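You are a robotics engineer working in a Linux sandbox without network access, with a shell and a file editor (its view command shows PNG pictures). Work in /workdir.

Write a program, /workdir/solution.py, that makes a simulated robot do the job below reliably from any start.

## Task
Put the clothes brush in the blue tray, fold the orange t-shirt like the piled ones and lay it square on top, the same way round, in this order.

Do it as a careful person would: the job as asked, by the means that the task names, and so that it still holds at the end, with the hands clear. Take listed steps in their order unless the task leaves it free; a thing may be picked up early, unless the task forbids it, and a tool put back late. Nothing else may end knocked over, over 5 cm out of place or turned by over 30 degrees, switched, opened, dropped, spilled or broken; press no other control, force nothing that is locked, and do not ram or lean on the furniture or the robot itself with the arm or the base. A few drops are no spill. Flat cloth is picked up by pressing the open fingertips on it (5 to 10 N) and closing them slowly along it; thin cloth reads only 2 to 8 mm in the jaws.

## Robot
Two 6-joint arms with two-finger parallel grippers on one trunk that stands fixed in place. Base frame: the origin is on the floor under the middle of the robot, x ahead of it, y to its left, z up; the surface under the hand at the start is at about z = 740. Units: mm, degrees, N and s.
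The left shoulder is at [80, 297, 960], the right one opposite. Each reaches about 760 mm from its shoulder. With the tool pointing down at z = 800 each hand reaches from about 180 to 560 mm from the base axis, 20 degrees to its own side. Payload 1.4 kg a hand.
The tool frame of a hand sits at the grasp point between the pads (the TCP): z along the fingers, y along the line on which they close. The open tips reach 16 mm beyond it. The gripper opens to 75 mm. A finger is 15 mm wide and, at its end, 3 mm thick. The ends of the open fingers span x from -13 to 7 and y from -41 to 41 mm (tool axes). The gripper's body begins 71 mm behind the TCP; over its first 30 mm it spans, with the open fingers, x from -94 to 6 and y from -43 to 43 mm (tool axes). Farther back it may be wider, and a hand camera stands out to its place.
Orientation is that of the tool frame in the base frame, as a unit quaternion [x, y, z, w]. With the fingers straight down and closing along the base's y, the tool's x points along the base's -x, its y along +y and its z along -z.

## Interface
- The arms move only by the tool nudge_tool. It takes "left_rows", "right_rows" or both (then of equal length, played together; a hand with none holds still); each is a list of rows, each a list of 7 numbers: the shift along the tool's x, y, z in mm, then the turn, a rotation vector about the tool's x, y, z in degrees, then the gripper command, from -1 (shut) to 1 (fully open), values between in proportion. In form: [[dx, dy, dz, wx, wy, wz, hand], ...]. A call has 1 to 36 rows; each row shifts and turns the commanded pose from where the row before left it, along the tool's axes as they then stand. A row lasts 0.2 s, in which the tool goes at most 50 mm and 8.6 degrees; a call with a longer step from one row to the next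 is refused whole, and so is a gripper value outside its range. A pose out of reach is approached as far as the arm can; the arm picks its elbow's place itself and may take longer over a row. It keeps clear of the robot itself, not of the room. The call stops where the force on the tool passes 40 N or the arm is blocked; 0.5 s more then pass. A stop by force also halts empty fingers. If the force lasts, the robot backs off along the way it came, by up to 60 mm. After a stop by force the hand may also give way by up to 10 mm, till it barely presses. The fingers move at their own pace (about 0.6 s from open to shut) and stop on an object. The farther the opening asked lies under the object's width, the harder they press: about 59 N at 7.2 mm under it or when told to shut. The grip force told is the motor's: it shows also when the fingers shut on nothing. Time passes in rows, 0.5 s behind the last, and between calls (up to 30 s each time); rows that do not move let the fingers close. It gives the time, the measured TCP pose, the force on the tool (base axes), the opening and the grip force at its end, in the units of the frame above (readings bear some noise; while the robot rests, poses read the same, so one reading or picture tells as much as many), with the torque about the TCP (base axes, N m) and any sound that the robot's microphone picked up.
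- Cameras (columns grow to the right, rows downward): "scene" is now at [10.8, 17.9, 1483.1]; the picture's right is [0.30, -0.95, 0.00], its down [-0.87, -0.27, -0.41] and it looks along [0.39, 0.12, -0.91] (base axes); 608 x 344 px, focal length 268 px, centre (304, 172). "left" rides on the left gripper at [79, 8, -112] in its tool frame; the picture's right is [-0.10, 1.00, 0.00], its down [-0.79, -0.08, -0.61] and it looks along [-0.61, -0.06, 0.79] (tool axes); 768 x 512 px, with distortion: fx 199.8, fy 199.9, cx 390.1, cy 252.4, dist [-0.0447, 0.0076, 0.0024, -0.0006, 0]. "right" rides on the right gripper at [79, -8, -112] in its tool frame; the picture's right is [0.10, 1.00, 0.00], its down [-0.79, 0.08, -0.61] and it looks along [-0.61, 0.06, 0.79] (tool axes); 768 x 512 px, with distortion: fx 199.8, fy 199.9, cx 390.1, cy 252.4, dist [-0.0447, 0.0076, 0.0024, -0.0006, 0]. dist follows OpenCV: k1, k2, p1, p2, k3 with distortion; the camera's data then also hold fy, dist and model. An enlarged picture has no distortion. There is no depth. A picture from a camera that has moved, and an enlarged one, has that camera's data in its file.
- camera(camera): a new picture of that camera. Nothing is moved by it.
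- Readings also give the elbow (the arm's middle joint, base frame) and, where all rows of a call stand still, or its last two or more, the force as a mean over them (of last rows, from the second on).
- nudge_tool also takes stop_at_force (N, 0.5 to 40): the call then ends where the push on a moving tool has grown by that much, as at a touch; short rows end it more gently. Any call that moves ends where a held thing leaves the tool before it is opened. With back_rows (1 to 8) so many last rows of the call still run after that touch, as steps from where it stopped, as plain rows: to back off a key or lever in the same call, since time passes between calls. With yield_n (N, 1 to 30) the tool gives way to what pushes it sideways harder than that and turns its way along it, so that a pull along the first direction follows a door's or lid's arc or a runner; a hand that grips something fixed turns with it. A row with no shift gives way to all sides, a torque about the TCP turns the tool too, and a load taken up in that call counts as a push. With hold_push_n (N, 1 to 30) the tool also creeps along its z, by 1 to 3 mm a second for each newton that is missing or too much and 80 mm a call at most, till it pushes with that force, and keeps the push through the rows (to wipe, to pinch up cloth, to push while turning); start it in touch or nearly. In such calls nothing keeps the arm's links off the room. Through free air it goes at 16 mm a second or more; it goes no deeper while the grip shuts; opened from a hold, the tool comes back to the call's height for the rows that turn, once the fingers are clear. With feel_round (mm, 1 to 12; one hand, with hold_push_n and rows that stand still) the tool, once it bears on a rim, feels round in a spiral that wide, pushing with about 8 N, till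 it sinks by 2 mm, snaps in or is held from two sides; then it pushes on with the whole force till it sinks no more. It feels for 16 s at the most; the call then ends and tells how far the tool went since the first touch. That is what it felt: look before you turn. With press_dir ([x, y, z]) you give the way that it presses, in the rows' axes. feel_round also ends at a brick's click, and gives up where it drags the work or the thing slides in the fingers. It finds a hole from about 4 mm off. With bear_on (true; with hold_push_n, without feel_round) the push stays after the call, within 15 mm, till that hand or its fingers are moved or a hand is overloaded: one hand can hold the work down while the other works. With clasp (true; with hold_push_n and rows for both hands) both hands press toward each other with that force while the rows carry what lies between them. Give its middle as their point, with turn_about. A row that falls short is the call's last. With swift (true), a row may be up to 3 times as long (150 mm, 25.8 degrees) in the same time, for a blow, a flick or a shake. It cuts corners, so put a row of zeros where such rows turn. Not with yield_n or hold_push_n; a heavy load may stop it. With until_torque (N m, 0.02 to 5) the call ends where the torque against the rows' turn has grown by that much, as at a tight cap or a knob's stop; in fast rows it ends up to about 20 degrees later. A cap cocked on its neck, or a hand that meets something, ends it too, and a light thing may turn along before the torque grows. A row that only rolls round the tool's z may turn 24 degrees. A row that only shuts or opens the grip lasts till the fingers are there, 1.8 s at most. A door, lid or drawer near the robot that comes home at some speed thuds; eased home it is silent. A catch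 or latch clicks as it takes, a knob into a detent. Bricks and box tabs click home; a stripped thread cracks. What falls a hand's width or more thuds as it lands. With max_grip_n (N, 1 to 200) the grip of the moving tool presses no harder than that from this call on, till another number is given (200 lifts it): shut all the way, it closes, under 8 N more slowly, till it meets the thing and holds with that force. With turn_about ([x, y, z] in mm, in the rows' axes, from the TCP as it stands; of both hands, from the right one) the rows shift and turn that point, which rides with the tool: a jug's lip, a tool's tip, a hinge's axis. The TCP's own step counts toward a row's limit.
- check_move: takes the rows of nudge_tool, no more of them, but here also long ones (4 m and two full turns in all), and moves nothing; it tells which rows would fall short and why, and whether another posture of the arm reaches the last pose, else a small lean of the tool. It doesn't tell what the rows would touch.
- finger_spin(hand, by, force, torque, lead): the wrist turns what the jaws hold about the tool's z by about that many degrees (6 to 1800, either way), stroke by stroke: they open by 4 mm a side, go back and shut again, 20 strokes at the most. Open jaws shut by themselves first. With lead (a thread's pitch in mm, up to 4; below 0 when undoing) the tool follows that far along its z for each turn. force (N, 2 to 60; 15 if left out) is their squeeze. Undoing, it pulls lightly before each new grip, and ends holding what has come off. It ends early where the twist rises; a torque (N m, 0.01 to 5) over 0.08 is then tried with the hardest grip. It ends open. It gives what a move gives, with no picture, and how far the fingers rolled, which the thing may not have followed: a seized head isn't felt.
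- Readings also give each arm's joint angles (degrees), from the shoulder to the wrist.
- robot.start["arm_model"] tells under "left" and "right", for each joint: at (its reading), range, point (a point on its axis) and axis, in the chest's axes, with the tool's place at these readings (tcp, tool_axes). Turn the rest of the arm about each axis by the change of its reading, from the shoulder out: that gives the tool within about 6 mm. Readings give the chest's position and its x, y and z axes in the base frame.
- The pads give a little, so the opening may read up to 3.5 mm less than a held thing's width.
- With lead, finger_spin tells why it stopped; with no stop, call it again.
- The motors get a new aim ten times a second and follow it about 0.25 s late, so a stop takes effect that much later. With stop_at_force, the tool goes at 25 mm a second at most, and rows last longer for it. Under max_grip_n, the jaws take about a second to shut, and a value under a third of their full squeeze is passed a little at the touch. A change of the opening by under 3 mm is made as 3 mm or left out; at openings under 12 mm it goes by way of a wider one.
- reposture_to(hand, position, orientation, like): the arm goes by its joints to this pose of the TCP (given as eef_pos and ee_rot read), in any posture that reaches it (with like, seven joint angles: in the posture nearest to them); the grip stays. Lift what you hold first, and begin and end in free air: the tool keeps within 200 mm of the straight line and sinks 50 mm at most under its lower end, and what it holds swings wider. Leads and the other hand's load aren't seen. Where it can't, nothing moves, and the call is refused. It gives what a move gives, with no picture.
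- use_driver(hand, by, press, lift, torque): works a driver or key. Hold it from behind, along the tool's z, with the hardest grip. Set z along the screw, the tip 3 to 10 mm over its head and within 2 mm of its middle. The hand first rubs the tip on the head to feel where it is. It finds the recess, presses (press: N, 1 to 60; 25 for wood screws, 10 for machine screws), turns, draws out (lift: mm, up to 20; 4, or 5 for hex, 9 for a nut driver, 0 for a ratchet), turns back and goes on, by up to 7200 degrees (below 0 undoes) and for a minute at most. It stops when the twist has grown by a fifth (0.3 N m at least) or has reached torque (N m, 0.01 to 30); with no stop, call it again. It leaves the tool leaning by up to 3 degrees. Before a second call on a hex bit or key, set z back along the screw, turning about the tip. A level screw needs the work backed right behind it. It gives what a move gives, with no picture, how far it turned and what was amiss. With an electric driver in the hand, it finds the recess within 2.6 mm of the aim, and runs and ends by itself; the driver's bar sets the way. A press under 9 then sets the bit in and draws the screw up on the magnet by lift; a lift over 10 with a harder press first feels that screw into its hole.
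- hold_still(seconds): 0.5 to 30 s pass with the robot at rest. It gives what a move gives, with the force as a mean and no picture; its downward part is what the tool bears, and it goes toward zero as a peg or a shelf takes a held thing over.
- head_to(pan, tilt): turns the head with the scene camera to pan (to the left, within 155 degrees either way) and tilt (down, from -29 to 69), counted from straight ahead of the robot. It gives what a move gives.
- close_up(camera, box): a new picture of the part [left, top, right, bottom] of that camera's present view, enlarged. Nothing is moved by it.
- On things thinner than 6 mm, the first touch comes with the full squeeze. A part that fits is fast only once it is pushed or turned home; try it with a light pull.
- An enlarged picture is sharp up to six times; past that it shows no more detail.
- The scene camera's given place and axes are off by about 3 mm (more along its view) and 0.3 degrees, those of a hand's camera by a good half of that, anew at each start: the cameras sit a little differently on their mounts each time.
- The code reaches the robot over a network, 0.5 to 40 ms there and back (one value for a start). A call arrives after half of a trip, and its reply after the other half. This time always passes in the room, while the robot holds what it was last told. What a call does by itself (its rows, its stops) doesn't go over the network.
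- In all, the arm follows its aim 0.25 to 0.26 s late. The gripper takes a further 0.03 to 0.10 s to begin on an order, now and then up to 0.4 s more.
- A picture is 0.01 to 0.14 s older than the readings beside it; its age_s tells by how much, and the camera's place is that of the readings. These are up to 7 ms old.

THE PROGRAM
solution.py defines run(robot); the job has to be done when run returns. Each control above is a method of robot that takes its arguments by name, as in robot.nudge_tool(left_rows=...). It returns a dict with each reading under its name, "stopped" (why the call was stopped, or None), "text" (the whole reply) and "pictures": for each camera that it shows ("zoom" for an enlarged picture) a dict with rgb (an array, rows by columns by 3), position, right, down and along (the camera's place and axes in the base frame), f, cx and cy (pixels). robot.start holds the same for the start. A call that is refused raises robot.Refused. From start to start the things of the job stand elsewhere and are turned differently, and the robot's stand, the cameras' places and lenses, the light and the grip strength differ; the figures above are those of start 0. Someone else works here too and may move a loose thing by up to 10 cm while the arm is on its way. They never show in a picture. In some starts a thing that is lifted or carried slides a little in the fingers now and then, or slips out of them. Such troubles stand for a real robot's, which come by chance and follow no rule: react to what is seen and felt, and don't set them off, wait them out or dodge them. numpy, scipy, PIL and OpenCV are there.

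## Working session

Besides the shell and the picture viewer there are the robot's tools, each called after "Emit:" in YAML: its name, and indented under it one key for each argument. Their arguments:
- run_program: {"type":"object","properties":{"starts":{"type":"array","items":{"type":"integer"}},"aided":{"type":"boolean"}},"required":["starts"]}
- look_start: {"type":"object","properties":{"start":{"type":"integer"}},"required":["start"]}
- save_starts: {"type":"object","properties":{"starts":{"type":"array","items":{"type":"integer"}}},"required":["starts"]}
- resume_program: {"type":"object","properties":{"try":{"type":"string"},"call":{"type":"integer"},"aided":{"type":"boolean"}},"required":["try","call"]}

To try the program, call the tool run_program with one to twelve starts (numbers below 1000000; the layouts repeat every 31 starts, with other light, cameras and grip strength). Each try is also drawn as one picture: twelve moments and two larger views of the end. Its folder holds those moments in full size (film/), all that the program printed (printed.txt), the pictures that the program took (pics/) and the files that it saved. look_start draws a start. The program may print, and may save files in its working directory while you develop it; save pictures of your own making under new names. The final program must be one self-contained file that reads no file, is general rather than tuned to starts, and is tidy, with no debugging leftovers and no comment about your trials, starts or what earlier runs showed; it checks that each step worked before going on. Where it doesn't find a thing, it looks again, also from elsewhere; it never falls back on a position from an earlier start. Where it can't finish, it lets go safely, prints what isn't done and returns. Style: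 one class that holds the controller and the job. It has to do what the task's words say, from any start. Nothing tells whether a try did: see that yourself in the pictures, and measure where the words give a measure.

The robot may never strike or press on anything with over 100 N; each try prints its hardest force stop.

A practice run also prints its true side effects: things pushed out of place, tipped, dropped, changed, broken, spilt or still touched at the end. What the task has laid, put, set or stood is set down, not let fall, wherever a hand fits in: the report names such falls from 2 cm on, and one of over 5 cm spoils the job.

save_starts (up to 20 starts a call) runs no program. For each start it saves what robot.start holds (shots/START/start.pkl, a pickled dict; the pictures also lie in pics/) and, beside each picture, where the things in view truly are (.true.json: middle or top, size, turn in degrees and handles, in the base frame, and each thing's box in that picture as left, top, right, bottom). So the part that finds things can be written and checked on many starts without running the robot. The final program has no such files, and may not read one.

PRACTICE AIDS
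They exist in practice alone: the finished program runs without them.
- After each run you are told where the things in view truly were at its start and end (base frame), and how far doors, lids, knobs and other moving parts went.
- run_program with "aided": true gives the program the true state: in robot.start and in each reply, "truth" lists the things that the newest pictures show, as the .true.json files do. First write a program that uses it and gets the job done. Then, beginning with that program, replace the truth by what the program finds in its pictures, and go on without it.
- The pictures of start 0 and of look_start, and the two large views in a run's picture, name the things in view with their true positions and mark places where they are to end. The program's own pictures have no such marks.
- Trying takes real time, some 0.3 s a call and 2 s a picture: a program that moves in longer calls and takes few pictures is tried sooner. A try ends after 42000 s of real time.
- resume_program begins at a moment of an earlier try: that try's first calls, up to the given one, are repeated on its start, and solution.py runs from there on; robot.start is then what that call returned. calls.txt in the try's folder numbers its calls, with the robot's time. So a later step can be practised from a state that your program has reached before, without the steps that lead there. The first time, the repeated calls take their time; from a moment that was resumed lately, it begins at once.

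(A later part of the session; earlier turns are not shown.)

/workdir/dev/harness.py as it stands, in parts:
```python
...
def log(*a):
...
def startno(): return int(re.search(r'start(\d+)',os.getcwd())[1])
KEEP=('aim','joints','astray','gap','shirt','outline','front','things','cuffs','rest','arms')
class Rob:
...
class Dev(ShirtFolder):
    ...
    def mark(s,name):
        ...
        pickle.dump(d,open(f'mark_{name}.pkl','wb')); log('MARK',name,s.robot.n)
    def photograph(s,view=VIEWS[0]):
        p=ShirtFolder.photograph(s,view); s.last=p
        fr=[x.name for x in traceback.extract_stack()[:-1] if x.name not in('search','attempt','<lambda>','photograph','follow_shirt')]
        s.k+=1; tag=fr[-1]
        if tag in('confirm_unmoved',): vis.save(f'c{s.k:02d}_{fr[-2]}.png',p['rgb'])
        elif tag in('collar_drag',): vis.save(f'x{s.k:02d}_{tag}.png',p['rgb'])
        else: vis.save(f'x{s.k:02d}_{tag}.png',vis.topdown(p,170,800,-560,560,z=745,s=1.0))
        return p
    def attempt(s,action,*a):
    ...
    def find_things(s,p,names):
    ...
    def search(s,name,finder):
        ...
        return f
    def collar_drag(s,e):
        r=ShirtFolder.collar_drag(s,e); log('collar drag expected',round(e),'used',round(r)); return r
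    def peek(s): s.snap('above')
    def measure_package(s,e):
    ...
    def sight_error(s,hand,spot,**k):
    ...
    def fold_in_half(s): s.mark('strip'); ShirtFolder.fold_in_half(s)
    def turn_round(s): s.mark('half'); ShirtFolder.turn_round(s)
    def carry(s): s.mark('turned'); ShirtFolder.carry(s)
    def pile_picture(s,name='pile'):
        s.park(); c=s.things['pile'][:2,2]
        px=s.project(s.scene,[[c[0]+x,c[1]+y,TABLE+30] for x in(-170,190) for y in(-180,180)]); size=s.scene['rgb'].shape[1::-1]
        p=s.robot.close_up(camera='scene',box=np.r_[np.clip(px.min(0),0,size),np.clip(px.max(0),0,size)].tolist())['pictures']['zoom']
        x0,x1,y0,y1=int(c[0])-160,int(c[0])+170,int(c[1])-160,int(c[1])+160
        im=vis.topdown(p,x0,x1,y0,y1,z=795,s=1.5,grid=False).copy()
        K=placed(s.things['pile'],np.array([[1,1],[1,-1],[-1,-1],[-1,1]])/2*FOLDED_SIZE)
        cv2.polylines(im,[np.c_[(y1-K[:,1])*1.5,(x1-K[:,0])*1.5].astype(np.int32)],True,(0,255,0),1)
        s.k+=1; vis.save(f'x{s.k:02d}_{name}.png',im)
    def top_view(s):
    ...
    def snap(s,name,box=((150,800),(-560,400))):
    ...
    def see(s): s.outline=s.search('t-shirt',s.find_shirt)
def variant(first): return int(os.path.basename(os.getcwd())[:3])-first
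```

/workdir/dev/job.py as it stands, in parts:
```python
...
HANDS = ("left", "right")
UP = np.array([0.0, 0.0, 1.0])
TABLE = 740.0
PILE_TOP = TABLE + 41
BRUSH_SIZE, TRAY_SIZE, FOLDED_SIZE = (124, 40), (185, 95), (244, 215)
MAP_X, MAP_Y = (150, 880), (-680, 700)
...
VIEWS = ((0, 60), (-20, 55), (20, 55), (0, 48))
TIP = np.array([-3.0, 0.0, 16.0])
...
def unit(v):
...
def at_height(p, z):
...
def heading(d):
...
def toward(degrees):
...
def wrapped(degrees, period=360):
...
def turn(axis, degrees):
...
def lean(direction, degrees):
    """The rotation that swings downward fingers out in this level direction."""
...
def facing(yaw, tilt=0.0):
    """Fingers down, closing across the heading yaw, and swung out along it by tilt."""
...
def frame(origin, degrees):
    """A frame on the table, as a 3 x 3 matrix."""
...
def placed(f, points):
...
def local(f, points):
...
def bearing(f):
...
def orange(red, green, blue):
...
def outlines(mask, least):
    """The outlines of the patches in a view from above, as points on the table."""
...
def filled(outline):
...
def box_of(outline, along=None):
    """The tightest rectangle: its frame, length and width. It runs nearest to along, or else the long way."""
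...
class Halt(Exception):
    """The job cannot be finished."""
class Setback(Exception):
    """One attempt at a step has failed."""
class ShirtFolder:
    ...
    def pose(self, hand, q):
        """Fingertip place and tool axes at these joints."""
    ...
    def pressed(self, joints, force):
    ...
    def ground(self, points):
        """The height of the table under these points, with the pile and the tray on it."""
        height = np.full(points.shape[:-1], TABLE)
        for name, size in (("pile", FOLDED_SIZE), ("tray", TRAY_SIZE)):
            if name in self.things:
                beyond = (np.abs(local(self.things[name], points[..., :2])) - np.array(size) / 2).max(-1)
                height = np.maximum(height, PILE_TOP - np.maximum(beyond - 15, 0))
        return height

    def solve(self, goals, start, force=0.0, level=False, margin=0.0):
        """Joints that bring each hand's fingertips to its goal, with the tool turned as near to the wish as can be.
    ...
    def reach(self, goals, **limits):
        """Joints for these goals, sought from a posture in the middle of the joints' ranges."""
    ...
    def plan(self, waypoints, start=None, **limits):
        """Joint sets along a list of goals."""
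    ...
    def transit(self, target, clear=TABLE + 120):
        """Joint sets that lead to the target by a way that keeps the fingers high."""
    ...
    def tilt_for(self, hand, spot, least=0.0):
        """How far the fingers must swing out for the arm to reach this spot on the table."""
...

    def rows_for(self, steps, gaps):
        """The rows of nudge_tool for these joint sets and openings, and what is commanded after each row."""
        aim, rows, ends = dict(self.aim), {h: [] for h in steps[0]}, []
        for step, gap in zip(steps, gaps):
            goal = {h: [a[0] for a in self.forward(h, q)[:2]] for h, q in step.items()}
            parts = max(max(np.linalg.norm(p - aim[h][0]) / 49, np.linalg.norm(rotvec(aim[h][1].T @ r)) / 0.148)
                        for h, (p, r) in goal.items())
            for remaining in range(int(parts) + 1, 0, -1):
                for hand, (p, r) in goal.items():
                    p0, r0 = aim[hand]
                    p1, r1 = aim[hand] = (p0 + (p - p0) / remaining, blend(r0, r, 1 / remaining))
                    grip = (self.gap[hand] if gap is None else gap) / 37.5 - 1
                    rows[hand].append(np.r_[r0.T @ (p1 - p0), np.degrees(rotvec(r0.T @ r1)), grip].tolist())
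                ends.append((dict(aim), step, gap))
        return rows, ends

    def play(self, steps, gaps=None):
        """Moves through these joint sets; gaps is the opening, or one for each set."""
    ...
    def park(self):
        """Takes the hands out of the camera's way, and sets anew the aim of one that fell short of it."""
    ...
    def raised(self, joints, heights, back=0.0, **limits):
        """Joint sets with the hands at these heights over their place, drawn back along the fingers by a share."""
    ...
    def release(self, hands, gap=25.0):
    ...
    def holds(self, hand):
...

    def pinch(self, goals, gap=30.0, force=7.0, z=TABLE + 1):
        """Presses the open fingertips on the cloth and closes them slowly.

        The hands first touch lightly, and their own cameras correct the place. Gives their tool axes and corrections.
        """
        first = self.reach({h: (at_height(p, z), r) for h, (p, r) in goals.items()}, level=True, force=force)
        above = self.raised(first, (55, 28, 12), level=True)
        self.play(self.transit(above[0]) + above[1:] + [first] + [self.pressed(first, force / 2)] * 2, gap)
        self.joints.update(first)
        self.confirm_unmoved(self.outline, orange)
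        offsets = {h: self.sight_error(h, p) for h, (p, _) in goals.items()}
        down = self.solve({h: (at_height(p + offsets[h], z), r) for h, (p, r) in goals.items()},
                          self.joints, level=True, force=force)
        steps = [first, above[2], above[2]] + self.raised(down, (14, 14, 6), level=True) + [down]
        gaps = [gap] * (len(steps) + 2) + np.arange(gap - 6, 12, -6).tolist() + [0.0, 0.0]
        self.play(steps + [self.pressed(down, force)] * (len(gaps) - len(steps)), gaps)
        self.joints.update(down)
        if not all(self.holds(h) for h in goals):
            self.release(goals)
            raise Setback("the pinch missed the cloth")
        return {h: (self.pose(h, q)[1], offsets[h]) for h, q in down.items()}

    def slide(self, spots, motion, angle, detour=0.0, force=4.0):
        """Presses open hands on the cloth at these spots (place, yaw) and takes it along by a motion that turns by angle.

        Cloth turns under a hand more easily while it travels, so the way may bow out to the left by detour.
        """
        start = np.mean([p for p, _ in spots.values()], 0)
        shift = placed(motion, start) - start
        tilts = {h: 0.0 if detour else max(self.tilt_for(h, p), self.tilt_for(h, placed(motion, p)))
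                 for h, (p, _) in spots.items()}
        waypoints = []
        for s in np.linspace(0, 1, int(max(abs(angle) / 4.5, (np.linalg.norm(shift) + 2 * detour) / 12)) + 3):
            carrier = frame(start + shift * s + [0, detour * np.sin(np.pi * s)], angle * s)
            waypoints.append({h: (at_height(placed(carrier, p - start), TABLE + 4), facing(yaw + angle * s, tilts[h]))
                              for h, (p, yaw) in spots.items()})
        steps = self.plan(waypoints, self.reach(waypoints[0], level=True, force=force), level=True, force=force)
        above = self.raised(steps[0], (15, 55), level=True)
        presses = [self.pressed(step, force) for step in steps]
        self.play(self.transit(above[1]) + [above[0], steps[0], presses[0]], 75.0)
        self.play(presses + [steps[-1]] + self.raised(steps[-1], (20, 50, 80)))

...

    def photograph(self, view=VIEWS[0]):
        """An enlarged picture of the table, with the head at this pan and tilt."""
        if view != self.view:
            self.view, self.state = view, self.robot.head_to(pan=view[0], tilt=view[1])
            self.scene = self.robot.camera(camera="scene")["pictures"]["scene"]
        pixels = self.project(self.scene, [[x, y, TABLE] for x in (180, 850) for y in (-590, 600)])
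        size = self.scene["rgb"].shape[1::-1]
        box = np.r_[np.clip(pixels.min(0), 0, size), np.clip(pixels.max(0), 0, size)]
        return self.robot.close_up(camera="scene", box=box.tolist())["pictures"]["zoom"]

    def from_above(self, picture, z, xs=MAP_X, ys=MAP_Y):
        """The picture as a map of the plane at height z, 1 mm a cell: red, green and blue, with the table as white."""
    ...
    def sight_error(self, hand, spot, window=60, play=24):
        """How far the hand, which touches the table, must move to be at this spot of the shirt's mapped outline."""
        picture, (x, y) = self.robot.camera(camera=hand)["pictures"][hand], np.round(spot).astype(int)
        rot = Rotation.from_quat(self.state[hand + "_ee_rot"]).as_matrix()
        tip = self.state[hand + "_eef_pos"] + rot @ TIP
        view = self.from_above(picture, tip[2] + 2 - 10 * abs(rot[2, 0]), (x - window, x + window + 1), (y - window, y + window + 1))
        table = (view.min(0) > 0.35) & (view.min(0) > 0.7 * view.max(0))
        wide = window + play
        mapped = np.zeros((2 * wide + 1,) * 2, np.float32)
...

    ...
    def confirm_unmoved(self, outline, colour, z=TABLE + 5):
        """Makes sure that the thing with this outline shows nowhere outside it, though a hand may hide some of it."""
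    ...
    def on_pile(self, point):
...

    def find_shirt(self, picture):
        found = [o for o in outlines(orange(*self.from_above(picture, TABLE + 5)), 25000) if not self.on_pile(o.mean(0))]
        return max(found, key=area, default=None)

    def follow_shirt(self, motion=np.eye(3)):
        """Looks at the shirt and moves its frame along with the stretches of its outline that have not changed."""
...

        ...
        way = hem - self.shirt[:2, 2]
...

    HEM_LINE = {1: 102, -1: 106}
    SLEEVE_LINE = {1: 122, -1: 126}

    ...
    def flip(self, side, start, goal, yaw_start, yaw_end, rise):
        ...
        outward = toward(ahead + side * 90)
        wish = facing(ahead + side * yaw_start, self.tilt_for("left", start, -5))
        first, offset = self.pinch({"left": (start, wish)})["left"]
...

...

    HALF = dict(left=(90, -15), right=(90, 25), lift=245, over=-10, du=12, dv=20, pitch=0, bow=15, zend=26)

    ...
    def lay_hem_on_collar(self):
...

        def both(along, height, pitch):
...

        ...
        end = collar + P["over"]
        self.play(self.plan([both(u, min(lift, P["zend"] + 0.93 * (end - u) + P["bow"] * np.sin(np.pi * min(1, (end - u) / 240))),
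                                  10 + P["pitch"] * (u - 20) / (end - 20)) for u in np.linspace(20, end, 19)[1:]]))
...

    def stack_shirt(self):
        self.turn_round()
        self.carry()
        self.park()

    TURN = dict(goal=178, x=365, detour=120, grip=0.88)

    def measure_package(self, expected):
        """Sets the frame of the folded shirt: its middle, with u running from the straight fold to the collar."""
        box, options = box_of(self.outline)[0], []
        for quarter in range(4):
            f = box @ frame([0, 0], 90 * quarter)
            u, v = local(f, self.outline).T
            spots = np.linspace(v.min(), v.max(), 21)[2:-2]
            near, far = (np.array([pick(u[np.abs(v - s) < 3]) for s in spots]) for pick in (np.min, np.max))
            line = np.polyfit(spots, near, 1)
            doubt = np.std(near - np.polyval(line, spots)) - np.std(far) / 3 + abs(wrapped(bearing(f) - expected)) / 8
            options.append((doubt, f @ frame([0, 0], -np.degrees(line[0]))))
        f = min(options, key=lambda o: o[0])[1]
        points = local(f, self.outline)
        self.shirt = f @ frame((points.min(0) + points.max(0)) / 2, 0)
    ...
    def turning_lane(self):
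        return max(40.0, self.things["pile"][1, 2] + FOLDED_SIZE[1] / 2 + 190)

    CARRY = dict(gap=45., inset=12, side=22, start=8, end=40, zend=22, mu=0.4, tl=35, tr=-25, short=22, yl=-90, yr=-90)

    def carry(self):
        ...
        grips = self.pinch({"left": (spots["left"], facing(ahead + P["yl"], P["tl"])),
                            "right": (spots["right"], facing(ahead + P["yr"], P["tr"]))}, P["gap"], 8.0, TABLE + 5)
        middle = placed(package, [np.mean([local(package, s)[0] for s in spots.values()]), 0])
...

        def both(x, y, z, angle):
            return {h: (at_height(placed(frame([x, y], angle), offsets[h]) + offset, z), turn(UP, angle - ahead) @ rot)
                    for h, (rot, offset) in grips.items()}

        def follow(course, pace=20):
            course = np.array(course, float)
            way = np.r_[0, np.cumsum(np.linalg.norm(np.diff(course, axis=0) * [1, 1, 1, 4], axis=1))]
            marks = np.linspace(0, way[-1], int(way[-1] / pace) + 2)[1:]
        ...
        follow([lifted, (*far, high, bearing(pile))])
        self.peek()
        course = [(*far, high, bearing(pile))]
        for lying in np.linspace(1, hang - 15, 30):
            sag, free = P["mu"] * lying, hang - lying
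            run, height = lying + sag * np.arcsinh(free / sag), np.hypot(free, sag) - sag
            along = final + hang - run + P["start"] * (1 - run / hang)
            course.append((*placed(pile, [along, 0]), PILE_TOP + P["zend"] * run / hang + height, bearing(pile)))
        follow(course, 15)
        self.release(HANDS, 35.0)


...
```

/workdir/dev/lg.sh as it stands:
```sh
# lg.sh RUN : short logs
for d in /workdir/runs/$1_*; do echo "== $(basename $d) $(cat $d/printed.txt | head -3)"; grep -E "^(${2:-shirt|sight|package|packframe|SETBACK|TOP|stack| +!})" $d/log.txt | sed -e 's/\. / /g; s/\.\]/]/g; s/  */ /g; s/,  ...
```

View /workdir/dev/t.png

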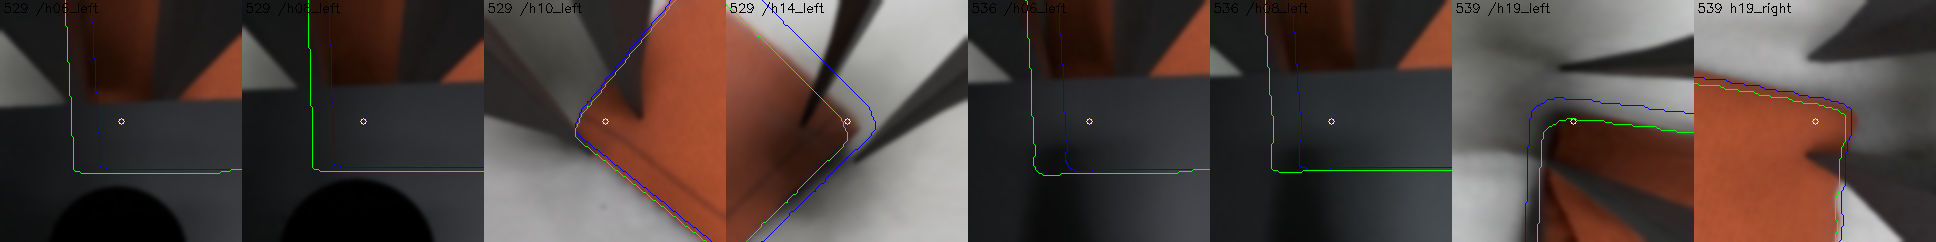

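```bash
cd /workdir/dev; cp job.py job_v2.py; cat > ed.py <<'E'
class Ed:
    def __init__(s,f): s.f=f; s.s=open(f).read()
    def rep(s,a,b): assert a in s.s,a; s.s=s.s.replace(a,b)
    def between(s,a,b,new): i=s.s.index(a); j=s.s.index(b,i); s.s=s.s[:i]+new+s.s[j:]
    def save(s): open(s.f,'w').write(s.s)
E
python - <<'E'
from ed import Ed
e=Ed('job.py')
e.between('    def pinch(self','    def slide(self','''    def pinch(self, goals, gap=30.0, force=7.0, z=TABLE + 1):
        """Presses the open fingertips on the cloth at these goals (place, tool axes) and closes them slowly.

        The hands first touch lightly, and their own cameras correct the place. A hand that misses tries again,
        a little farther in. Gives for each hand its tool axes and its correction.
        """
        down = self.reach({h: (at_height(p, z), r) for h, (p, r) in goals.items()}, level=True, force=force)
        above = self.raised(down, (55, 28, 12), level=True)
        self.play(self.transit(above[0]) + above[1:] + [down] + [self.pressed(down, force / 2)] * 2, gap)
        self.joints.update(down)
        self.confirm_unmoved(self.outline, orange)
        grips = {}
        for miss in range(3):
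            spots = {h: p + 3 * miss * unit(self.outline.mean(0) - p) for h, (p, _) in goals.items() if h not in grips}
            offsets = {h: self.sight_error(h, p) for h, p in spots.items()}
            touch = {h: self.joints[h] for h in spots}
            down = self.solve({h: (at_height(p + offsets[h], z), goals[h][1]) for h, p in spots.items()},
                              self.joints, level=True, force=force)
            steps = [touch] + self.raised(touch, (16, 16), level=True) + self.raised(down, (16, 16, 6), level=True) + [down]
            gaps = [gap] * (len(steps) + 2) + np.arange(gap - 6, 12, -6).tolist() + [0.0, 0.0]
            self.play(steps + [self.pressed(down, force + 1.5 * miss)] * (len(gaps) - len(steps)), gaps)
            self.joints.update(down)
            grips.update({h: (self.pose(h, q)[1], spots[h] + offsets[h] - goals[h][0])
                          for h, q in down.items() if self.holds(h)})
            empty = {h: q for h, q in down.items() if h not in grips}
            if not empty:
                return grips
            self.play(self.raised(empty, (8, 16, 16, 16, 6), level=True) + [empty] + [self.pressed(empty, force / 2)] * 2,
                      [0.0] * 2 + [gap] * 6)
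            self.joints.update(empty)
        self.release(goals)
        raise Setback("the pinch missed the cloth")

''')
e.rep('self.tilt_for("left", start, -5))','self.tilt_for("left", start, -14))')
e.rep("SLEEVE_LINE = {1: 122, -1: 126}","SLEEVE_LINE = {1: 111, -1: 115}")
e.rep("short=22, yl=-90, yr=-90)","short=22, yl=-90, yr=-90, sweep=0, pitch=0, zsweep=18, force=8.)")
e.rep('P["gap"], 8.0, TABLE + 5)','P["gap"], P["force"], TABLE + 5)')
e.rep('''        def both(x, y, z, angle):
            return {h: (at_height(placed(frame([x, y], angle), offsets[h]) + offset, z), turn(UP, angle - ahead) @ rot)
''','''        def both(x, y, z, angle, pitch=0.0):
            return {h: (at_height(placed(frame([x, y], angle), offsets[h]) + offset, z),
                        lean(toward(angle), pitch) @ turn(UP, angle - ahead) @ rot)
''')
e.rep("np.diff(course, axis=0) * [1, 1, 1, 4]","np.diff(course, axis=0)[:, :4] * [1, 1, 1, 4]")
e.rep("course = [(*far, high, bearing(pile))]","course = [(*far, high, bearing(pile), 0)]")
e.rep('+ height, bearing(pile)))','+ height, bearing(pile), P["pitch"] * run / hang))')
e.rep('''        self.release(HANDS, 35.0)
''','''        self.peek()
        if P["sweep"]:
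            x, y, z, angle, pitch = course[-1]
            self.play([dict(self.joints)] * 3, 35.0)
            follow([course[-1], (*placed(frame([x, y], angle), [-8, 0]), PILE_TOP + P["zsweep"], angle, pitch),
                    (*placed(frame([x, y], angle), [-P["sweep"], 0]), PILE_TOP + P["zsweep"], angle, pitch)], 10)
        self.release(HANDS, 35.0)
''')
e.rep("        self.peek()\n        course","        course")
e.save()
e=Ed('harness.py')
e.rep("    def peek(s): s.snap('above')","""    def peek(s): s.pile_picture('held',False)""")
e.rep("def pile_picture(s,name='pile'):\n        s.park(); c=","def pile_picture(s,name='pile',park=True):\n        park and s.park(); c=")
e.save()
E
python t1.py 0 16 | head; cat > ../solution.py <<'E'
import sys; sys.path.insert(0,'/workdir/dev')
from harness import *
def run(robot):
    c=Dev(robot,('025_start551','turned')); V=variant(26)
    c.CARRY=dict(c.CARRY,**[dict(gap=30.,inset=8,end=32,start=20,short=14),dict(start=20,sweep=40),dict(gap=30.,inset=8,end=32,start=20,short=14,sweep=35),dict(start=20,pitch=30,zend=14)][V])
    c.search('pile',lambda p:c.find_things(p,['pile']) if 0 else 1)
    c.things['pile']=frame([8,3],0)@c.things['pile']@frame([0,0],-3)
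    ShirtFolder.carry(c); c.pile_picture(); c.top_view()
E
grep MARK ../runs/025_start551/log.txt ../runs/025_start545/log.txt ../runs/025_start529/log.txt | grep turned
```

```text
0 [194. 227.] [ 323. -282.]
   slid to [248.  63.]
16 [234.  58.] [ 366. -425.]
   slid to [228. 170.]
   slid to [247.  62.]
   carry170 carry/follow: rows 25 room 97 miss 3 dR 71/36 jump 19
   carry170 carry/follow: rows 23 room 59 miss 1 dR 68/33 jump 8
   carry185 carry/follow: rows 25 room 93 miss 3 dR 71/32 jump 20
   carry185 carry/follow: rows 23 room 59 miss 1 dR 68/30 jump 8
../runs/025_start551/log.txt:MARK turned 68
../runs/025_start545/log.txt:MARK turned 73
../runs/025_start529/log.txt:MARK turned 81
```

```bash
cd /workdir/dev; python - <<'E'
from ed import Ed
e=Ed('job.py')
e.rep('''    def find_shirt(self, picture):
        found =''','''    def follow_pile(self, picture):
        """Brings the pile's frame up to date, if the picture shows all of the pile."""
        for outline in outlines(orange(*self.from_above(picture, TABLE + 22)), 40000):
            box, *size = box_of(outline, 0)
            near = np.linalg.norm(box[:2, 2] - self.things["pile"][:2, 2]) < 130
            if near and np.abs(np.subtract(size, FOLDED_SIZE)).max() < 15:
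                self.things["pile"] = box

    def find_shirt(self, picture):
        self.follow_pile(picture)
        found =''')
e.save()
e=Ed('../solution.py')
e.between("    c.search('pile'","    ShirtFolder.carry","    log(c.things['pile'][:2,2]); c.see(); log(c.things['pile'][:2,2])\n")
e.save()
E
```

```text
(no output)
```

Emit:
resume_program:
  try: "025_start551"
  call: 68

```text
start 551: the program ran to its end; ended at 211 s after 16 calls; force stops 0; side effects: none; picture: runs/026_start551/film.png
truly, at the start (base frame, mm): clothes brush middle [405.0, 44.0, 757.0], turned 11.0 degrees; tee tray top [627.0, -124.0, 744.0], turned -91.0 degrees; orange t-shirt middle [504.0, 290.0, 742.0], its own corners (two of the hem, then the upper outer ends) [[254.0, 95.0, 742.0], [235.0, 459.0, 743.0], [617.0, 571.0, 743.0], [645.0, 23.0, 743.0]], the middle of its top edge [728.0, 302.0, 742.0], 100% lying open; remote middle [299.0, -570.0, 749.0], turned -10.0 degrees; preamp middle [439.0, -580.0, 751.0], turned -98.0 degrees; folded club shirt middle [366.0, -231.0, 771.0], turned -87.0 degrees; folded club shirt middle [366.0, -238.0, 750.0], turned -90.0 degrees; mailer left inner wall middle [356.0, -691.0, 741.0], turned to 0.0 degrees (shut 90.0, open 0.0); mailer left wall top middle [356.0, -725.0, 741.0], turned to 0.0 degrees (shut 90.0, open 0.0); badge carton middle [664.0, -370.0, 770.0], turned -90.0 degrees; mailer left outer wall middle [356.0, -760.0, 741.0], turned to -0.0 degrees (shut 90.0, open 0.0); mailer left back ear middle [445.0, -769.0, 741.0], turned to 0.0 degrees (shut 90.0, open 0.0); mailer left front ear middle [267.0, -769.0, 741.0], turned to -0.0 degrees (shut 90.0, open 0.0); mailer left lid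 wing middle [536.0, -780.0, 741.0], turned to 0.0 degrees (shut 90.0, open 0.0)
truly, at the end (base frame, mm): clothes brush middle [631.0, -123.0, 761.0], turned -95.0 degrees; tee tray top [627.0, -124.0, 744.0], turned -91.0 degrees; orange t-shirt middle [364.0, -224.0, 794.0], its own corners (two of the hem, then the upper outer ends) [[475.0, -154.0, 786.0], [492.0, -302.0, 787.0], [431.0, -210.0, 786.0], [405.0, -234.0, 788.0]], the middle of its top edge [484.0, -221.0, 783.0], 29% lying open; remote middle [299.0, -570.0, 749.0], turned -10.0 degrees; paper tape roll middle [274.0, 610.0, 752.0], turned -90.0 degrees; preamp middle [439.0, -580.0, 751.0], turned -98.0 degrees; mailer left inner wall middle [356.0, -691.0, 741.0], turned to 0.0 degrees (shut 90.0, open 0.0); mailer left wall top middle [356.0, -725.0, 741.0], turned to 0.0 degrees (shut 90.0, open 0.0); mailer left outer wall middle [356.0, -760.0, 741.0], turned to -0.0 degrees (shut 90.0, open 0.0); mailer left front ear middle [267.0, -769.0, 741.0], turned to -0.0 degrees (shut 90.0, open 0.0); mailer left back ear middle [445.0, -769.0, 741.0], turned to 0.0 degrees (shut 90.0, open 0.0); folded club shirt middle [372.0, -228.0, 771.0], turned -89.0 degrees; folded club shirt middle [369.0, -236.0, 750.0], turned -92.0 degrees; mailer left lid wing middle [536.0, -780.0, 741.0], turned to 0.0 degrees (shut 90.0, open 0.0); mailer front wall middle [266.0, -890.0, 741.0], turned to 0.0 degrees (shut 90.0, open 0.0); mailer middle [356.0, -890.0, 741.0], turned -90.0 degrees
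truly, parts that move: mailer left inner wall turns from 90 (shut) to 0 (open) degrees: 0 at the start, 0 to 0 on the way, 0 at the end; mailer left wall top turns from 90 (shut) to 0 (open) degrees: 0 at the start, 0 to 0 on the way, 0 at the end; mailer left outer wall turns from 90 (shut) to 0 (open) degrees: -0 at the start, -0 to -0 on the way, -0 at the end; mailer left back ear turns from 90 (shut) to 0 (open) degrees: 0 at the start, 0 to 0 on the way, 0 at the end; mailer left front ear turns from 90 (shut) to 0 (open) degrees: -0 at the start, -0 to -0 on the way, -0 at the end; mailer left lid wing turns from 90 (shut) to 0 (open) degrees: 0 at the start, 0 to 0 on the way, 0 at the end; mailer front wall turns from 90 (shut) to 0 (open) degrees: 0 at the start, 0 to 0 on the way, 0 at the end; mailer back wall turns from 90 (shut) to 0 (open) degrees: -0 at the start, -0 to -0 on the way, -0 at the end
```

Emit:
resume_program:
  try: "025_start551"
  call: 68

```text
start 551: the program ran to its end; ended at 217 s after 18 calls; force stops 0; side effects: none; picture: runs/027_start551/film.png
truly, at the start (base frame, mm): clothes brush middle [405.0, 44.0, 757.0], turned 11.0 degrees; tee tray top [627.0, -124.0, 744.0], turned -91.0 degrees; orange t-shirt middle [504.0, 290.0, 742.0], its own corners (two of the hem, then the upper outer ends) [[254.0, 95.0, 742.0], [235.0, 459.0, 743.0], [617.0, 571.0, 743.0], [645.0, 23.0, 743.0]], the middle of its top edge [728.0, 302.0, 742.0], 100% lying open; remote middle [299.0, -570.0, 749.0], turned -10.0 degrees; preamp middle [439.0, -580.0, 751.0], turned -98.0 degrees; folded club shirt middle [366.0, -231.0, 771.0], turned -87.0 degrees; folded club shirt middle [366.0, -238.0, 750.0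], turned -90.0 degrees; mailer left inner wall middle [356.0, -691.0, 741.0], turned to 0.0 degrees (shut 90.0, open 0.0); mailer left wall top middle [356.0, -725.0, 741.0], turned to 0.0 degrees (shut 90.0, open 0.0); badge carton middle [664.0, -370.0, 770.0], turned -90.0 degrees; mailer left outer wall middle [356.0, -760.0, 741.0], turned to -0.0 degrees (shut 90.0, open 0.0); mailer left back ear middle [445.0, -769.0, 741.0], turned to 0.0 degrees (shut 90.0, open 0.0); mailer left front ear middle [267.0, -769.0, 741.0], turned to -0.0 degrees (shut 90.0, open 0.0); mailer left lid wing middle [536.0, -780.0, 741.0], turned to 0.0 degrees (shut 90.0, open 0.0)
truly, at the end (base frame, mm): clothes brush middle [631.0, -123.0, 761.0], turned -95.0 degrees; tee tray top [627.0, -124.0, 744.0], turned -91.0 degrees; orange t-shirt middle [345.0, -224.0, 794.0], its own corners (two of the hem, then the upper outer ends) [[440.0, -175.0, 787.0], [466.0, -274.0, 791.0], [425.0, -213.0, 801.0], [367.0, -242.0, 786.0]], the middle of its top edge [466.0, -226.0, 784.0], 27% lying open; remote middle [299.0, -570.0, 749.0], turned -10.0 degrees; paper tape roll middle [274.0, 610.0, 752.0], turned -90.0 degrees; preamp middle [439.0, -580.0, 751.0], turned -98.0 degrees; mailer left inner wall middle [356.0, -691.0, 741.0], turned to 0.0 degrees (shut 90.0, open 0.0); mailer left wall top middle [356.0, -725.0, 741.0], turned to 0.0 degrees (shut 90.0, open 0.0); mailer left outer wall middle [356.0, -760.0, 741.0], turned to -0.0 degrees (shut 90.0, open 0.0); mailer left front ear middle [267.0, -769.0, 741.0], turned to -0.0 degrees (shut 90.0, open 0.0); mailer left back ear middle [445.0, -769.0, 741.0], turned to 0.0 degrees (shut 90.0, open 0.0); folded club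 shirt middle [374.0, -227.0, 771.0], turned -90.0 degrees; folded club shirt middle [371.0, -236.0, 750.0], turned -93.0 degrees; mailer left lid wing middle [536.0, -780.0, 741.0], turned to 0.0 degrees (shut 90.0, open 0.0); mailer front wall middle [266.0, -890.0, 741.0], turned to 0.0 degrees (shut 90.0, open 0.0); mailer middle [356.0, -890.0, 741.0], turned -90.0 degrees
truly, parts that move: mailer left inner wall turns from 90 (shut) to 0 (open) degrees: 0 at the start, 0 to 0 on the way, 0 at the end; mailer left wall top turns from 90 (shut) to 0 (open) degrees: 0 at the start, 0 to 0 on the way, 0 at the end; mailer left outer wall turns from 90 (shut) to 0 (open) degrees: -0 at the start, -0 to -0 on the way, -0 at the end; mailer left back ear turns from 90 (shut) to 0 (open) degrees: 0 at the start, 0 to 0 on the way, 0 at the end; mailer left front ear turns from 90 (shut) to 0 (open) degrees: -0 at the start, -0 to -0 on the way, -0 at the end; mailer left lid wing turns from 90 (shut) to 0 (open) degrees: 0 at the start, 0 to 0 on the way, 0 at the end; mailer front wall turns from 90 (shut) to 0 (open) degrees: 0 at the start, 0 to 0 on the way, 0 at the end; mailer back wall turns from 90 (shut) to 0 (open) degrees: -0 at the start, -0 to -0 on the way, -0 at the end
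```

Emit:
resume_program:
  try: "025_start551"
  call: 68

```text
start 551: the program ran to its end; ended at 222 s after 18 calls; force stops 0; side effects: none; picture: runs/028_start551/film.png
truly, at the start (base frame, mm): clothes brush middle [405.0, 44.0, 757.0], turned 11.0 degrees; tee tray top [627.0, -124.0, 744.0], turned -91.0 degrees; orange t-shirt middle [504.0, 290.0, 742.0], its own corners (two of the hem, then the upper outer ends) [[254.0, 95.0, 742.0], [235.0, 459.0, 743.0], [617.0, 571.0, 743.0], [645.0, 23.0, 743.0]], the middle of its top edge [728.0, 302.0, 742.0], 100% lying open; remote middle [299.0, -570.0, 749.0], turned -10.0 degrees; preamp middle [439.0, -580.0, 751.0], turned -98.0 degrees; folded club shirt middle [366.0, -231.0, 771.0], turned -87.0 degrees; folded club shirt middle [366.0, -238.0, 750.0], turned -90.0 degrees; mailer left inner wall middle [356.0, -691.0, 741.0], turned to 0.0 degrees (shut 90.0, open 0.0); mailer left wall top middle [356.0, -725.0, 741.0], turned to 0.0 degrees (shut 90.0, open 0.0); badge carton middle [664.0, -370.0, 770.0], turned -90.0 degrees; mailer left outer wall middle [356.0, -760.0, 741.0], turned to -0.0 degrees (shut 90.0, open 0.0); mailer left back ear middle [445.0, -769.0, 741.0], turned to 0.0 degrees (shut 90.0, open 0.0); mailer left front ear middle [267.0, -769.0, 741.0], turned to -0.0 degrees (shut 90.0, open 0.0); mailer left lid wing middle [536.0, -780.0, 741.0], turned to 0.0 degrees (shut 90.0, open 0.0)
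truly, at the end (base frame, mm): clothes brush middle [631.0, -123.0, 761.0], turned -95.0 degrees; tee tray top [627.0, -124.0, 744.0], turned -91.0 degrees; orange t-shirt middle [370.0, -224.0, 793.0], its own corners (two of the hem, then the upper outer ends) [[475.0, -150.0, 786.0], [498.0, -321.0, 787.0], [456.0, -223.0, 793.0], [406.0, -233.0, 788.0]], the middle of its top edge [486.0, -209.0, 784.0], 31% lying open; remote middle [299.0, -570.0, 749.0], turned -10.0 degrees; paper tape roll middle [274.0, 610.0, 752.0], turned -90.0 degrees; preamp middle [439.0, -580.0, 751.0], turned -98.0 degrees; mailer left inner wall middle [356.0, -691.0, 741.0], turned to 0.0 degrees (shut 90.0, open 0.0); mailer left wall top middle [356.0, -725.0, 741.0], turned to 0.0 degrees (shut 90.0, open 0.0); mailer left outer wall middle [356.0, -760.0, 741.0], turned to -0.0 degrees (shut 90.0, open 0.0); mailer left front ear middle [267.0, -769.0, 741.0], turned to -0.0 degrees (shut 90.0, open 0.0); mailer left back ear middle [445.0, -769.0, 741.0], turned to 0.0 degrees (shut 90.0, open 0.0); folded club shirt middle [371.0, -229.0, 771.0], turned -88.0 degrees; folded club shirt middle [368.0, -237.0, 750.0], turned -91.0 degrees; mailer left lid wing middle [536.0, -780.0, 741.0], turned to 0.0 degrees (shut 90.0, open 0.0); mailer front wall middle [266.0, -890.0, 741.0], turned to 0.0 degrees (shut 90.0, open 0.0); mailer middle [356.0, -890.0, 741.0], turned -90.0 degrees
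truly, parts that move: mailer left inner wall turns from 90 (shut) to 0 (open) degrees: 0 at the start, 0 to 0 on the way, 0 at the end; mailer left wall top turns from 90 (shut) to 0 (open) degrees: 0 at the start, 0 to 0 on the way, 0 at the end; mailer left outer wall turns from 90 (shut) to 0 (open) degrees: -0 at the start, -0 to -0 on the way, -0 at the end; mailer left back ear turns from 90 (shut) to 0 (open) degrees: 0 at the start, 0 to 0 on the way, 0 at the end; mailer left front ear turns from 90 (shut) to 0 (open) degrees: -0 at the start, -0 to -0 on the way, -0 at the end; mailer left lid wing turns from 90 (shut) to 0 (open) degrees: 0 at the start, 0 to 0 on the way, 0 at the end; mailer front wall turns from 90 (shut) to 0 (open) degrees: 0 at the start, 0 to 0 on the way, 0 at the end; mailer back wall turns from 90 (shut) to 0 (open) degrees: -0 at the start, -0 to -0 on the way, -0 at the end
```

Emit:
resume_program:
  try: "025_start551"
  call: 68

```text
start 551: the program ran to its end; ended at 215 s after 16 calls; force stops 0; side effects: none; picture: runs/029_start551/film.png
truly, at the start (base frame, mm): clothes brush middle [405.0, 44.0, 757.0], turned 11.0 degrees; tee tray top [627.0, -124.0, 744.0], turned -91.0 degrees; orange t-shirt middle [504.0, 290.0, 742.0], its own corners (two of the hem, then the upper outer ends) [[254.0, 95.0, 742.0], [235.0, 459.0, 743.0], [617.0, 571.0, 743.0], [645.0, 23.0, 743.0]], the middle of its top edge [728.0, 302.0, 742.0], 100% lying open; remote middle [299.0, -570.0, 749.0], turned -10.0 degrees; preamp middle [439.0, -580.0, 751.0], turned -98.0 degrees; folded club shirt middle [366.0, -231.0, 771.0], turned -87.0 degrees; folded club shirt middle [366.0, -238.0, 750.0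], turned -90.0 degrees; mailer left inner wall middle [356.0, -691.0, 741.0], turned to 0.0 degrees (shut 90.0, open 0.0); mailer left wall top middle [356.0, -725.0, 741.0], turned to 0.0 degrees (shut 90.0, open 0.0); badge carton middle [664.0, -370.0, 770.0], turned -90.0 degrees; mailer left outer wall middle [356.0, -760.0, 741.0], turned to -0.0 degrees (shut 90.0, open 0.0); mailer left back ear middle [445.0, -769.0, 741.0], turned to 0.0 degrees (shut 90.0, open 0.0); mailer left front ear middle [267.0, -769.0, 741.0], turned to -0.0 degrees (shut 90.0, open 0.0); mailer left lid wing middle [536.0, -780.0, 741.0], turned to 0.0 degrees (shut 90.0, open 0.0)
truly, at the end (base frame, mm): clothes brush middle [631.0, -123.0, 761.0], turned -95.0 degrees; tee tray top [627.0, -124.0, 744.0], turned -91.0 degrees; orange t-shirt middle [355.0, -224.0, 797.0], its own corners (two of the hem, then the upper outer ends) [[444.0, -164.0, 787.0], [487.0, -276.0, 791.0], [430.0, -205.0, 795.0], [378.0, -229.0, 787.0]], the middle of its top edge [480.0, -221.0, 783.0], 27% lying open; remote middle [299.0, -570.0, 749.0], turned -10.0 degrees; paper tape roll middle [274.0, 610.0, 752.0], turned -90.0 degrees; preamp middle [439.0, -580.0, 751.0], turned -98.0 degrees; mailer left inner wall middle [356.0, -691.0, 741.0], turned to 0.0 degrees (shut 90.0, open 0.0); mailer left wall top middle [356.0, -725.0, 741.0], turned to 0.0 degrees (shut 90.0, open 0.0); mailer left outer wall middle [356.0, -760.0, 741.0], turned to -0.0 degrees (shut 90.0, open 0.0); mailer left front ear middle [267.0, -769.0, 741.0], turned to -0.0 degrees (shut 90.0, open 0.0); mailer left back ear middle [445.0, -769.0, 741.0], turned to 0.0 degrees (shut 90.0, open 0.0); folded club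 shirt middle [374.0, -227.0, 771.0], turned -90.0 degrees; folded club shirt middle [369.0, -236.0, 750.0], turned -92.0 degrees; mailer left lid wing middle [536.0, -780.0, 741.0], turned to 0.0 degrees (shut 90.0, open 0.0); mailer front wall middle [266.0, -890.0, 741.0], turned to 0.0 degrees (shut 90.0, open 0.0); mailer middle [356.0, -890.0, 741.0], turned -90.0 degrees
truly, parts that move: mailer left inner wall turns from 90 (shut) to 0 (open) degrees: 0 at the start, 0 to 0 on the way, 0 at the end; mailer left wall top turns from 90 (shut) to 0 (open) degrees: 0 at the start, 0 to 0 on the way, 0 at the end; mailer left outer wall turns from 90 (shut) to 0 (open) degrees: -0 at the start, -0 to -0 on the way, -0 at the end; mailer left back ear turns from 90 (shut) to 0 (open) degrees: 0 at the start, 0 to 0 on the way, 0 at the end; mailer left front ear turns from 90 (shut) to 0 (open) degrees: -0 at the start, -0 to -0 on the way, -0 at the end; mailer left lid wing turns from 90 (shut) to 0 (open) degrees: 0 at the start, 0 to 0 on the way, 0 at the end; mailer front wall turns from 90 (shut) to 0 (open) degrees: 0 at the start, 0 to 0 on the way, 0 at the end; mailer back wall turns from 90 (shut) to 0 (open) degrees: -0 at the start, -0 to -0 on the way, -0 at the end
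```

```bash
cd /workdir/dev; for r in 026 027 028 029; do sh lg.sh $r 'sight|SETBACK|TOP|\[| +!' | tr '\n' ';'; echo; grep -E "follow" ../runs/${r}_*/log.txt | tail -1 | cut -c1-150; done; python row.py 026,027,028,029 551 'held,pile,top' 0 330 0 320 1.0 6
```

```text
== 026_start551 ;[ 360.57925415 -235.88400269];[ 360.69036865 -235.63323975];sight left [487 137] [-3 13];sight right [481 -17] [-5 0];TOP size [255 248] box [250 248] angle 2.8 cam [ -28 -13 1071];
77 [198.4/186] follow  | l [ 264 -140  810] z[ 0.04 -0.58 -0.81] F[ 3 -2  1] w2.5 | r [ 275 -307  807] z[-0.03  0.38 -0.93] F[-1  1  2] w3.1
== 027_start551 ;[ 360.57925415 -235.88400269];[ 360.66107178 -235.62532043];sight left [483 138] [-4 12];sight right [477 -16] [-6 2];TOP size [256 236] box [254 236] angle 2.1 cam [ -24 -13 1069];
80 [205.8/327] follow  | l [ 228 -137  792] z[ 0.02 -0.56 -0.83] F[ 2 -2  0] w35.0 | r [ 239 -306  799] z[-0.06  0.39 -0.92] F[ 2  0 -1] w35.0
== 028_start551 ;[ 360.57925415 -235.88400269];[ 360.66107178 -235.62532043];sight left [487 138] [-3 11];sight right [481 -17] [-5 2];TOP size [266 266] box [250 272] angle 6.7 cam [ -27 -15 1069];
80 [209.7/319] follow  | l [ 226 -139  793] z[ 0.03 -0.56 -0.83] F[ 1 -2  0] w35.0 | r [ 235 -306  799] z[-0.06  0.39 -0.92] F[ 2  0 -1] w35.3
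== 029_start551 ;[ 360.57925415 -235.88400269];[ 360.66107178 -235.62532043];sight left [483 138] [-4 12];sight right [477 -16] [-6 2];TOP size [269 233] box [264 235] angle 3.5 cam [ -25 -13 1069];
77 [203.0/238] follow  | l [ 268 -141  803] z[ 0.43 -0.56 -0.71] F[ 2 -1  2] w6.7 | r [ 280 -307  799] z[ 0.42  0.39 -0.82] F[-1  2  3] w5.9
```

View /workdir/dev/t.png

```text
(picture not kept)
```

```bash
cd /workdir/dev; cp job.py job_v3.py; python - <<'E'
from ed import Ed
e=Ed('job.py')
e.rep("height = np.maximum(height, PILE_TOP - np.maximum(beyond - 15, 0))","height = np.maximum(height, PILE_TOP + 12 - np.maximum(beyond - 15, 0))")
e.rep("FOLDED_SIZE[1] / 2 + 190)","FOLDED_SIZE[1] / 2 + 205)")
e.rep('''    def rows_for(self''','''    def read_tip(self, hand):
        return self.state[hand + "_eef_pos"] + Rotation.from_quat(self.state[hand + "_ee_rot"]).apply(TIP)

    def shortfall(self):
        """By how much each soft arm now rests off its aim."""
        return {h: np.clip(self.pose(h, self.joints[h])[0] - self.read_tip(h), -15, 15) for h in HANDS}

    def rows_for(self''')
e.rep('''        rot = Rotation.from_quat(self.state[hand + "_ee_rot"]).as_matrix()
        tip = self.state[hand + "_eef_pos"] + rot @ TIP
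        view = self.from_above(picture, tip[2] + 2 - 10 * abs(rot[2, 0]), (x''','''        tip, slant = self.read_tip(hand), abs(self.aim[hand][1][2, 0])
        view = self.from_above(picture, tip[2] + 2 - 10 * slant, (x''')
e.rep("detour=0.0, force=4.0):","detour=0.0, force=4.0, z=TABLE + 4):")
e.rep("at_height(placed(carrier, p - start), TABLE + 4)","at_height(placed(carrier, p - start), z)")
e.rep('''    def photograph(self, view=VIEWS[0]):
        """An enlarged picture of the table, with the head at this pan and tilt."""''','''    def photograph(self, view=VIEWS[0], xs=(180, 850), ys=(-590, 600)):
        """An enlarged picture of this part of the table, with the head at this pan and tilt."""''')
e.rep("for x in (180, 850) for y in (-590, 600)]","for x in xs for y in ys]")
e.rep('''    def follow_shirt(self''','''    def find_print(self, z):
        """The frame of the white print on top of the pile, taken to lie at height z; None if none shows."""
        self.park()
        x, y = self.things["pile"][:2, 2]
        red, green, blue = self.from_above(self.photograph(VIEWS[0], (x - 170, x + 220), (y - 220, y + 180)), z)
        patches = [o for o in outlines(orange(red, green, blue), 30000) if self.on_pile(o.mean(0))]
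        if not patches:
            return None
        inside = cv2.distanceTransform(filled(max(patches, key=area)), cv2.DIST_L2, 3) > 28
        weights = np.maximum(blue - np.median(blue[inside]) - 0.1, 0)[inside]
        if weights.sum() < 150:
            return None
        points = np.argwhere(inside) + [MAP_X[0], MAP_Y[0]]
        line = np.linalg.eigh(np.cov(points.T, aweights=weights))[1][:, 1]
        return frame(np.average(points, 0, weights), wrapped(heading(line) - 90, 180))

    def follow_shirt(self''')
e.between('        self.play(self.plan([both(u, min(lift','    def collar_drag','''        way = [both(u, min(lift, P["zend"] + 0.93 * (end - u) + P["bow"] * np.sin(np.pi * min(1, (end - u) / 240))), 10)
               for u in np.linspace(20, end - 8, 19)[1:]]
        self.play(self.plan(way))
        lag = self.shortfall()
        self.play(self.plan([{h: (p + lag[h] * [1, 1, 0] + [P["more"][h], 0, 0], r) for h, (p, r) in both(end, P["zend"], 10).items()}] * 2))
        self.release(HANDS)

''')
e.rep("over=-10,","over=-17, more=dict(left=0, right=5),")
e.between('    def stack_shirt(self):','    TURN = dict','''    def stack_shirt(self):
        self.turn_round()
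        self.mark_on_pile = self.find_print(PILE_TOP - 2)
        self.carry()
        self.square_up()

    def square_up(self):
        for _ in range(3):
            now = self.find_print(PILE_TOP + 22)
            if now is None:
                raise Halt("the t-shirt does not lie face up on the pile")
            motion = self.mark_on_pile @ np.linalg.inv(now)
            centre = self.things["pile"][:2, 2]
            if np.linalg.norm(placed(motion, centre) - centre) < 7 and abs(bearing(motion)) < 4:
                return
            self.attempt(self.slide, {"right": (placed(np.linalg.inv(motion), centre), 0)}, motion, bearing(motion), 0, self.FORCE, PILE_TOP + 6)

    FORCE = 4.0

''')
e.between("    CARRY = dict(","def run(robot)",'''    CARRY = dict(gap=45., inset=12, side=22, start=8, end=55, zend=22, mu=0.4, tl=35, tr=-25, short=22, sweep=36, zsweep=18, force=8.)

    def carry(self):
        P = self.CARRY
        package = self.shirt @ frame([0, 0], 180)
        u, v = local(package, self.outline).T
        length, ahead = np.ptp(u), bearing(package)
        fold = u > u.max() - 60
        across = {"left": v[fold].max() - P["side"], "right": v[fold].min() + P["side"]}
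        spots = {h: placed(package, [u[np.abs(v - a) < 8].max() - P["inset"], a]) for h, a in across.items()}
        grips = self.pinch({"left": (spots["left"], facing(ahead - 90, P["tl"])),
                            "right": (spots["right"], facing(ahead - 90, P["tr"]))}, P["gap"], P["force"], TABLE + 5)
        middle = np.mean(list(spots.values()), 0)
        pile, hang = self.things["pile"], length - P["short"]

        def both(x, y, z, angle):
            return {h: (at_height(placed(frame([x, y], angle), local(frame(middle, ahead), spots[h])) + offset, z),
                        turn(UP, angle - ahead) @ rot) for h, (rot, offset) in grips.items()}

        def over_pile(along, height):
            return (*placed(pile, [along, 0]), PILE_TOP + height, bearing(pile))

        def spaced(course, shares):
            course = np.array(course, float)
            way = np.r_[0, np.cumsum(np.linalg.norm(np.diff(course[:, :3], axis=0), axis=1))]
            return [both(*(np.interp(s * way[-1], way, c) for c in course.T)) for s in shares]

        final = P["end"] - FOLDED_SIZE[0] / 2
        lying = np.linspace(1, hang - 15, 30)
        sag, free = P["mu"] * lying, hang - lying
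        reached = (lying + sag * np.arcsinh(free / sag)) / hang
        lay = [over_pile(final + (hang + P["start"]) * (1 - s), P["zend"] * s + height)
               for s, height in zip(reached, np.hypot(free, sag) - sag)]
        far = over_pile(final + hang + P["start"], hang + 25)
        lifted = (*(middle - 40 * toward(ahead)), far[2], ahead)
        lift = [(*middle, TABLE + 5, ahead), (*(middle - 30 * toward(ahead)), TABLE + 90, ahead), lifted]
        count = int(np.linalg.norm(np.subtract(far, lifted)[:2]) / 50) + 4
        self.play(self.plan(spaced(lift, [0.04, 0.12, 0.24, 0.38, 0.52, 0.66, 0.8, 0.92, 1])
                            + spaced([lifted, far], (1 - np.cos(np.linspace(0, np.pi, count + 1)[1:])) / 2)
                            + spaced([far] + lay, 1 - np.linspace(1, 0, 17)[1:] ** 1.3)))
        self.peek()
        lag = self.shortfall()
        sweep = [{h: (p + [0, 0, lag[h][2]], r) for h, (p, r) in both(*over_pile(final - d, P["zsweep"])).items()}
                 for d in np.linspace(5, P["sweep"], 4)]
        self.play([dict(self.joints)] * 3 + self.plan(sweep), 35.0)
        self.release(HANDS, 35.0)


''')
e.save()
e=Ed('harness.py')
e.rep("def photograph(s,view=VIEWS[0]):\n        p=ShirtFolder.photograph(s,view)","def photograph(s,view=VIEWS[0],*a):\n        p=ShirtFolder.photograph(s,view,*a)")
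e.rep("        else: vis.save(f'x{s.k:02d}_{tag}.png',vis","        elif tag=='find_print': s.draw_pile(p,'print')\n        else: vis.save(f'x{s.k:02d}_{tag}.png',vis")
e.rep("['pictures']['zoom']\n        x0,x1,y0,y1=int","['pictures']['zoom']\n        s.draw_pile(p,name)\n    def draw_pile(s,p,name):\n        c=s.things['pile'][:2,2]; x0,x1,y0,y1=int")
e.rep("    def peek(s): s.pile_picture('held',False)","""    def find_print(s,z):
        f=ShirtFolder.find_print(s,z); log('print',f is not None and (f[:2,2].round().tolist(),float(round(bearing(f),1))),'pile',s.things['pile'][:2,2].round(),round(bearing(s.things['pile']),1)); return f""")
e.rep("    def turn_round(s): s.mark('half'); ShirtFolder.turn_round(s)\n    def carry(s): s.mark('turned'); ShirtFolder.carry(s)","    def turn_round(s): s.mark('half'); ShirtFolder.turn_round(s); s.mark('turned')\n    def square_up(s): s.mark('laid'); ShirtFolder.square_up(s)")
e.rep("'cuffs','rest'","'cuffs','mark_on_pile','rest'")
e.save()
E
python t1.py 0 16 24 28| grep -v slid; cat > ../solution.py <<'E'
import sys; sys.path.insert(0,'/workdir/dev')
from harness import *
def run(robot):
    c=Dev(robot,('025_start551','turned')); V=variant(30)
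    c.CARRY=dict(c.CARRY,**[dict(),dict(gap=56.,inset=18,short=28,end=62,sweep=44,side=18)][V]); c.FORCE=[3.,6.][V]
    c.see(); c.mark_on_pile=c.find_print(PILE_TOP-2); c.carry(); c.top_view()
    now=c.find_print(PILE_TOP+22); c.mark_on_pile=now@frame([10,-12],-5)
    c.square_up(); c.top_view()
E
```

```text
0 [194. 227.] [ 323. -282.]
16 [234.  58.] [ 366. -425.]
   carry170 carry: rows 50 room 73 miss 10 dR 76/38 jump 19
   carry185 carry: rows 50 room 73 miss 10 dR 76/34 jump 20
24 [244. 277.] [ 366. -231.]
   carry170 carry: rows 35 room 69 miss 0 dR 26/23 jump 15
   carry185 carry: rows 38 room 70 miss 0 dR 26/18 jump 15
28 [244. 277.] [ 368. -219.]
```

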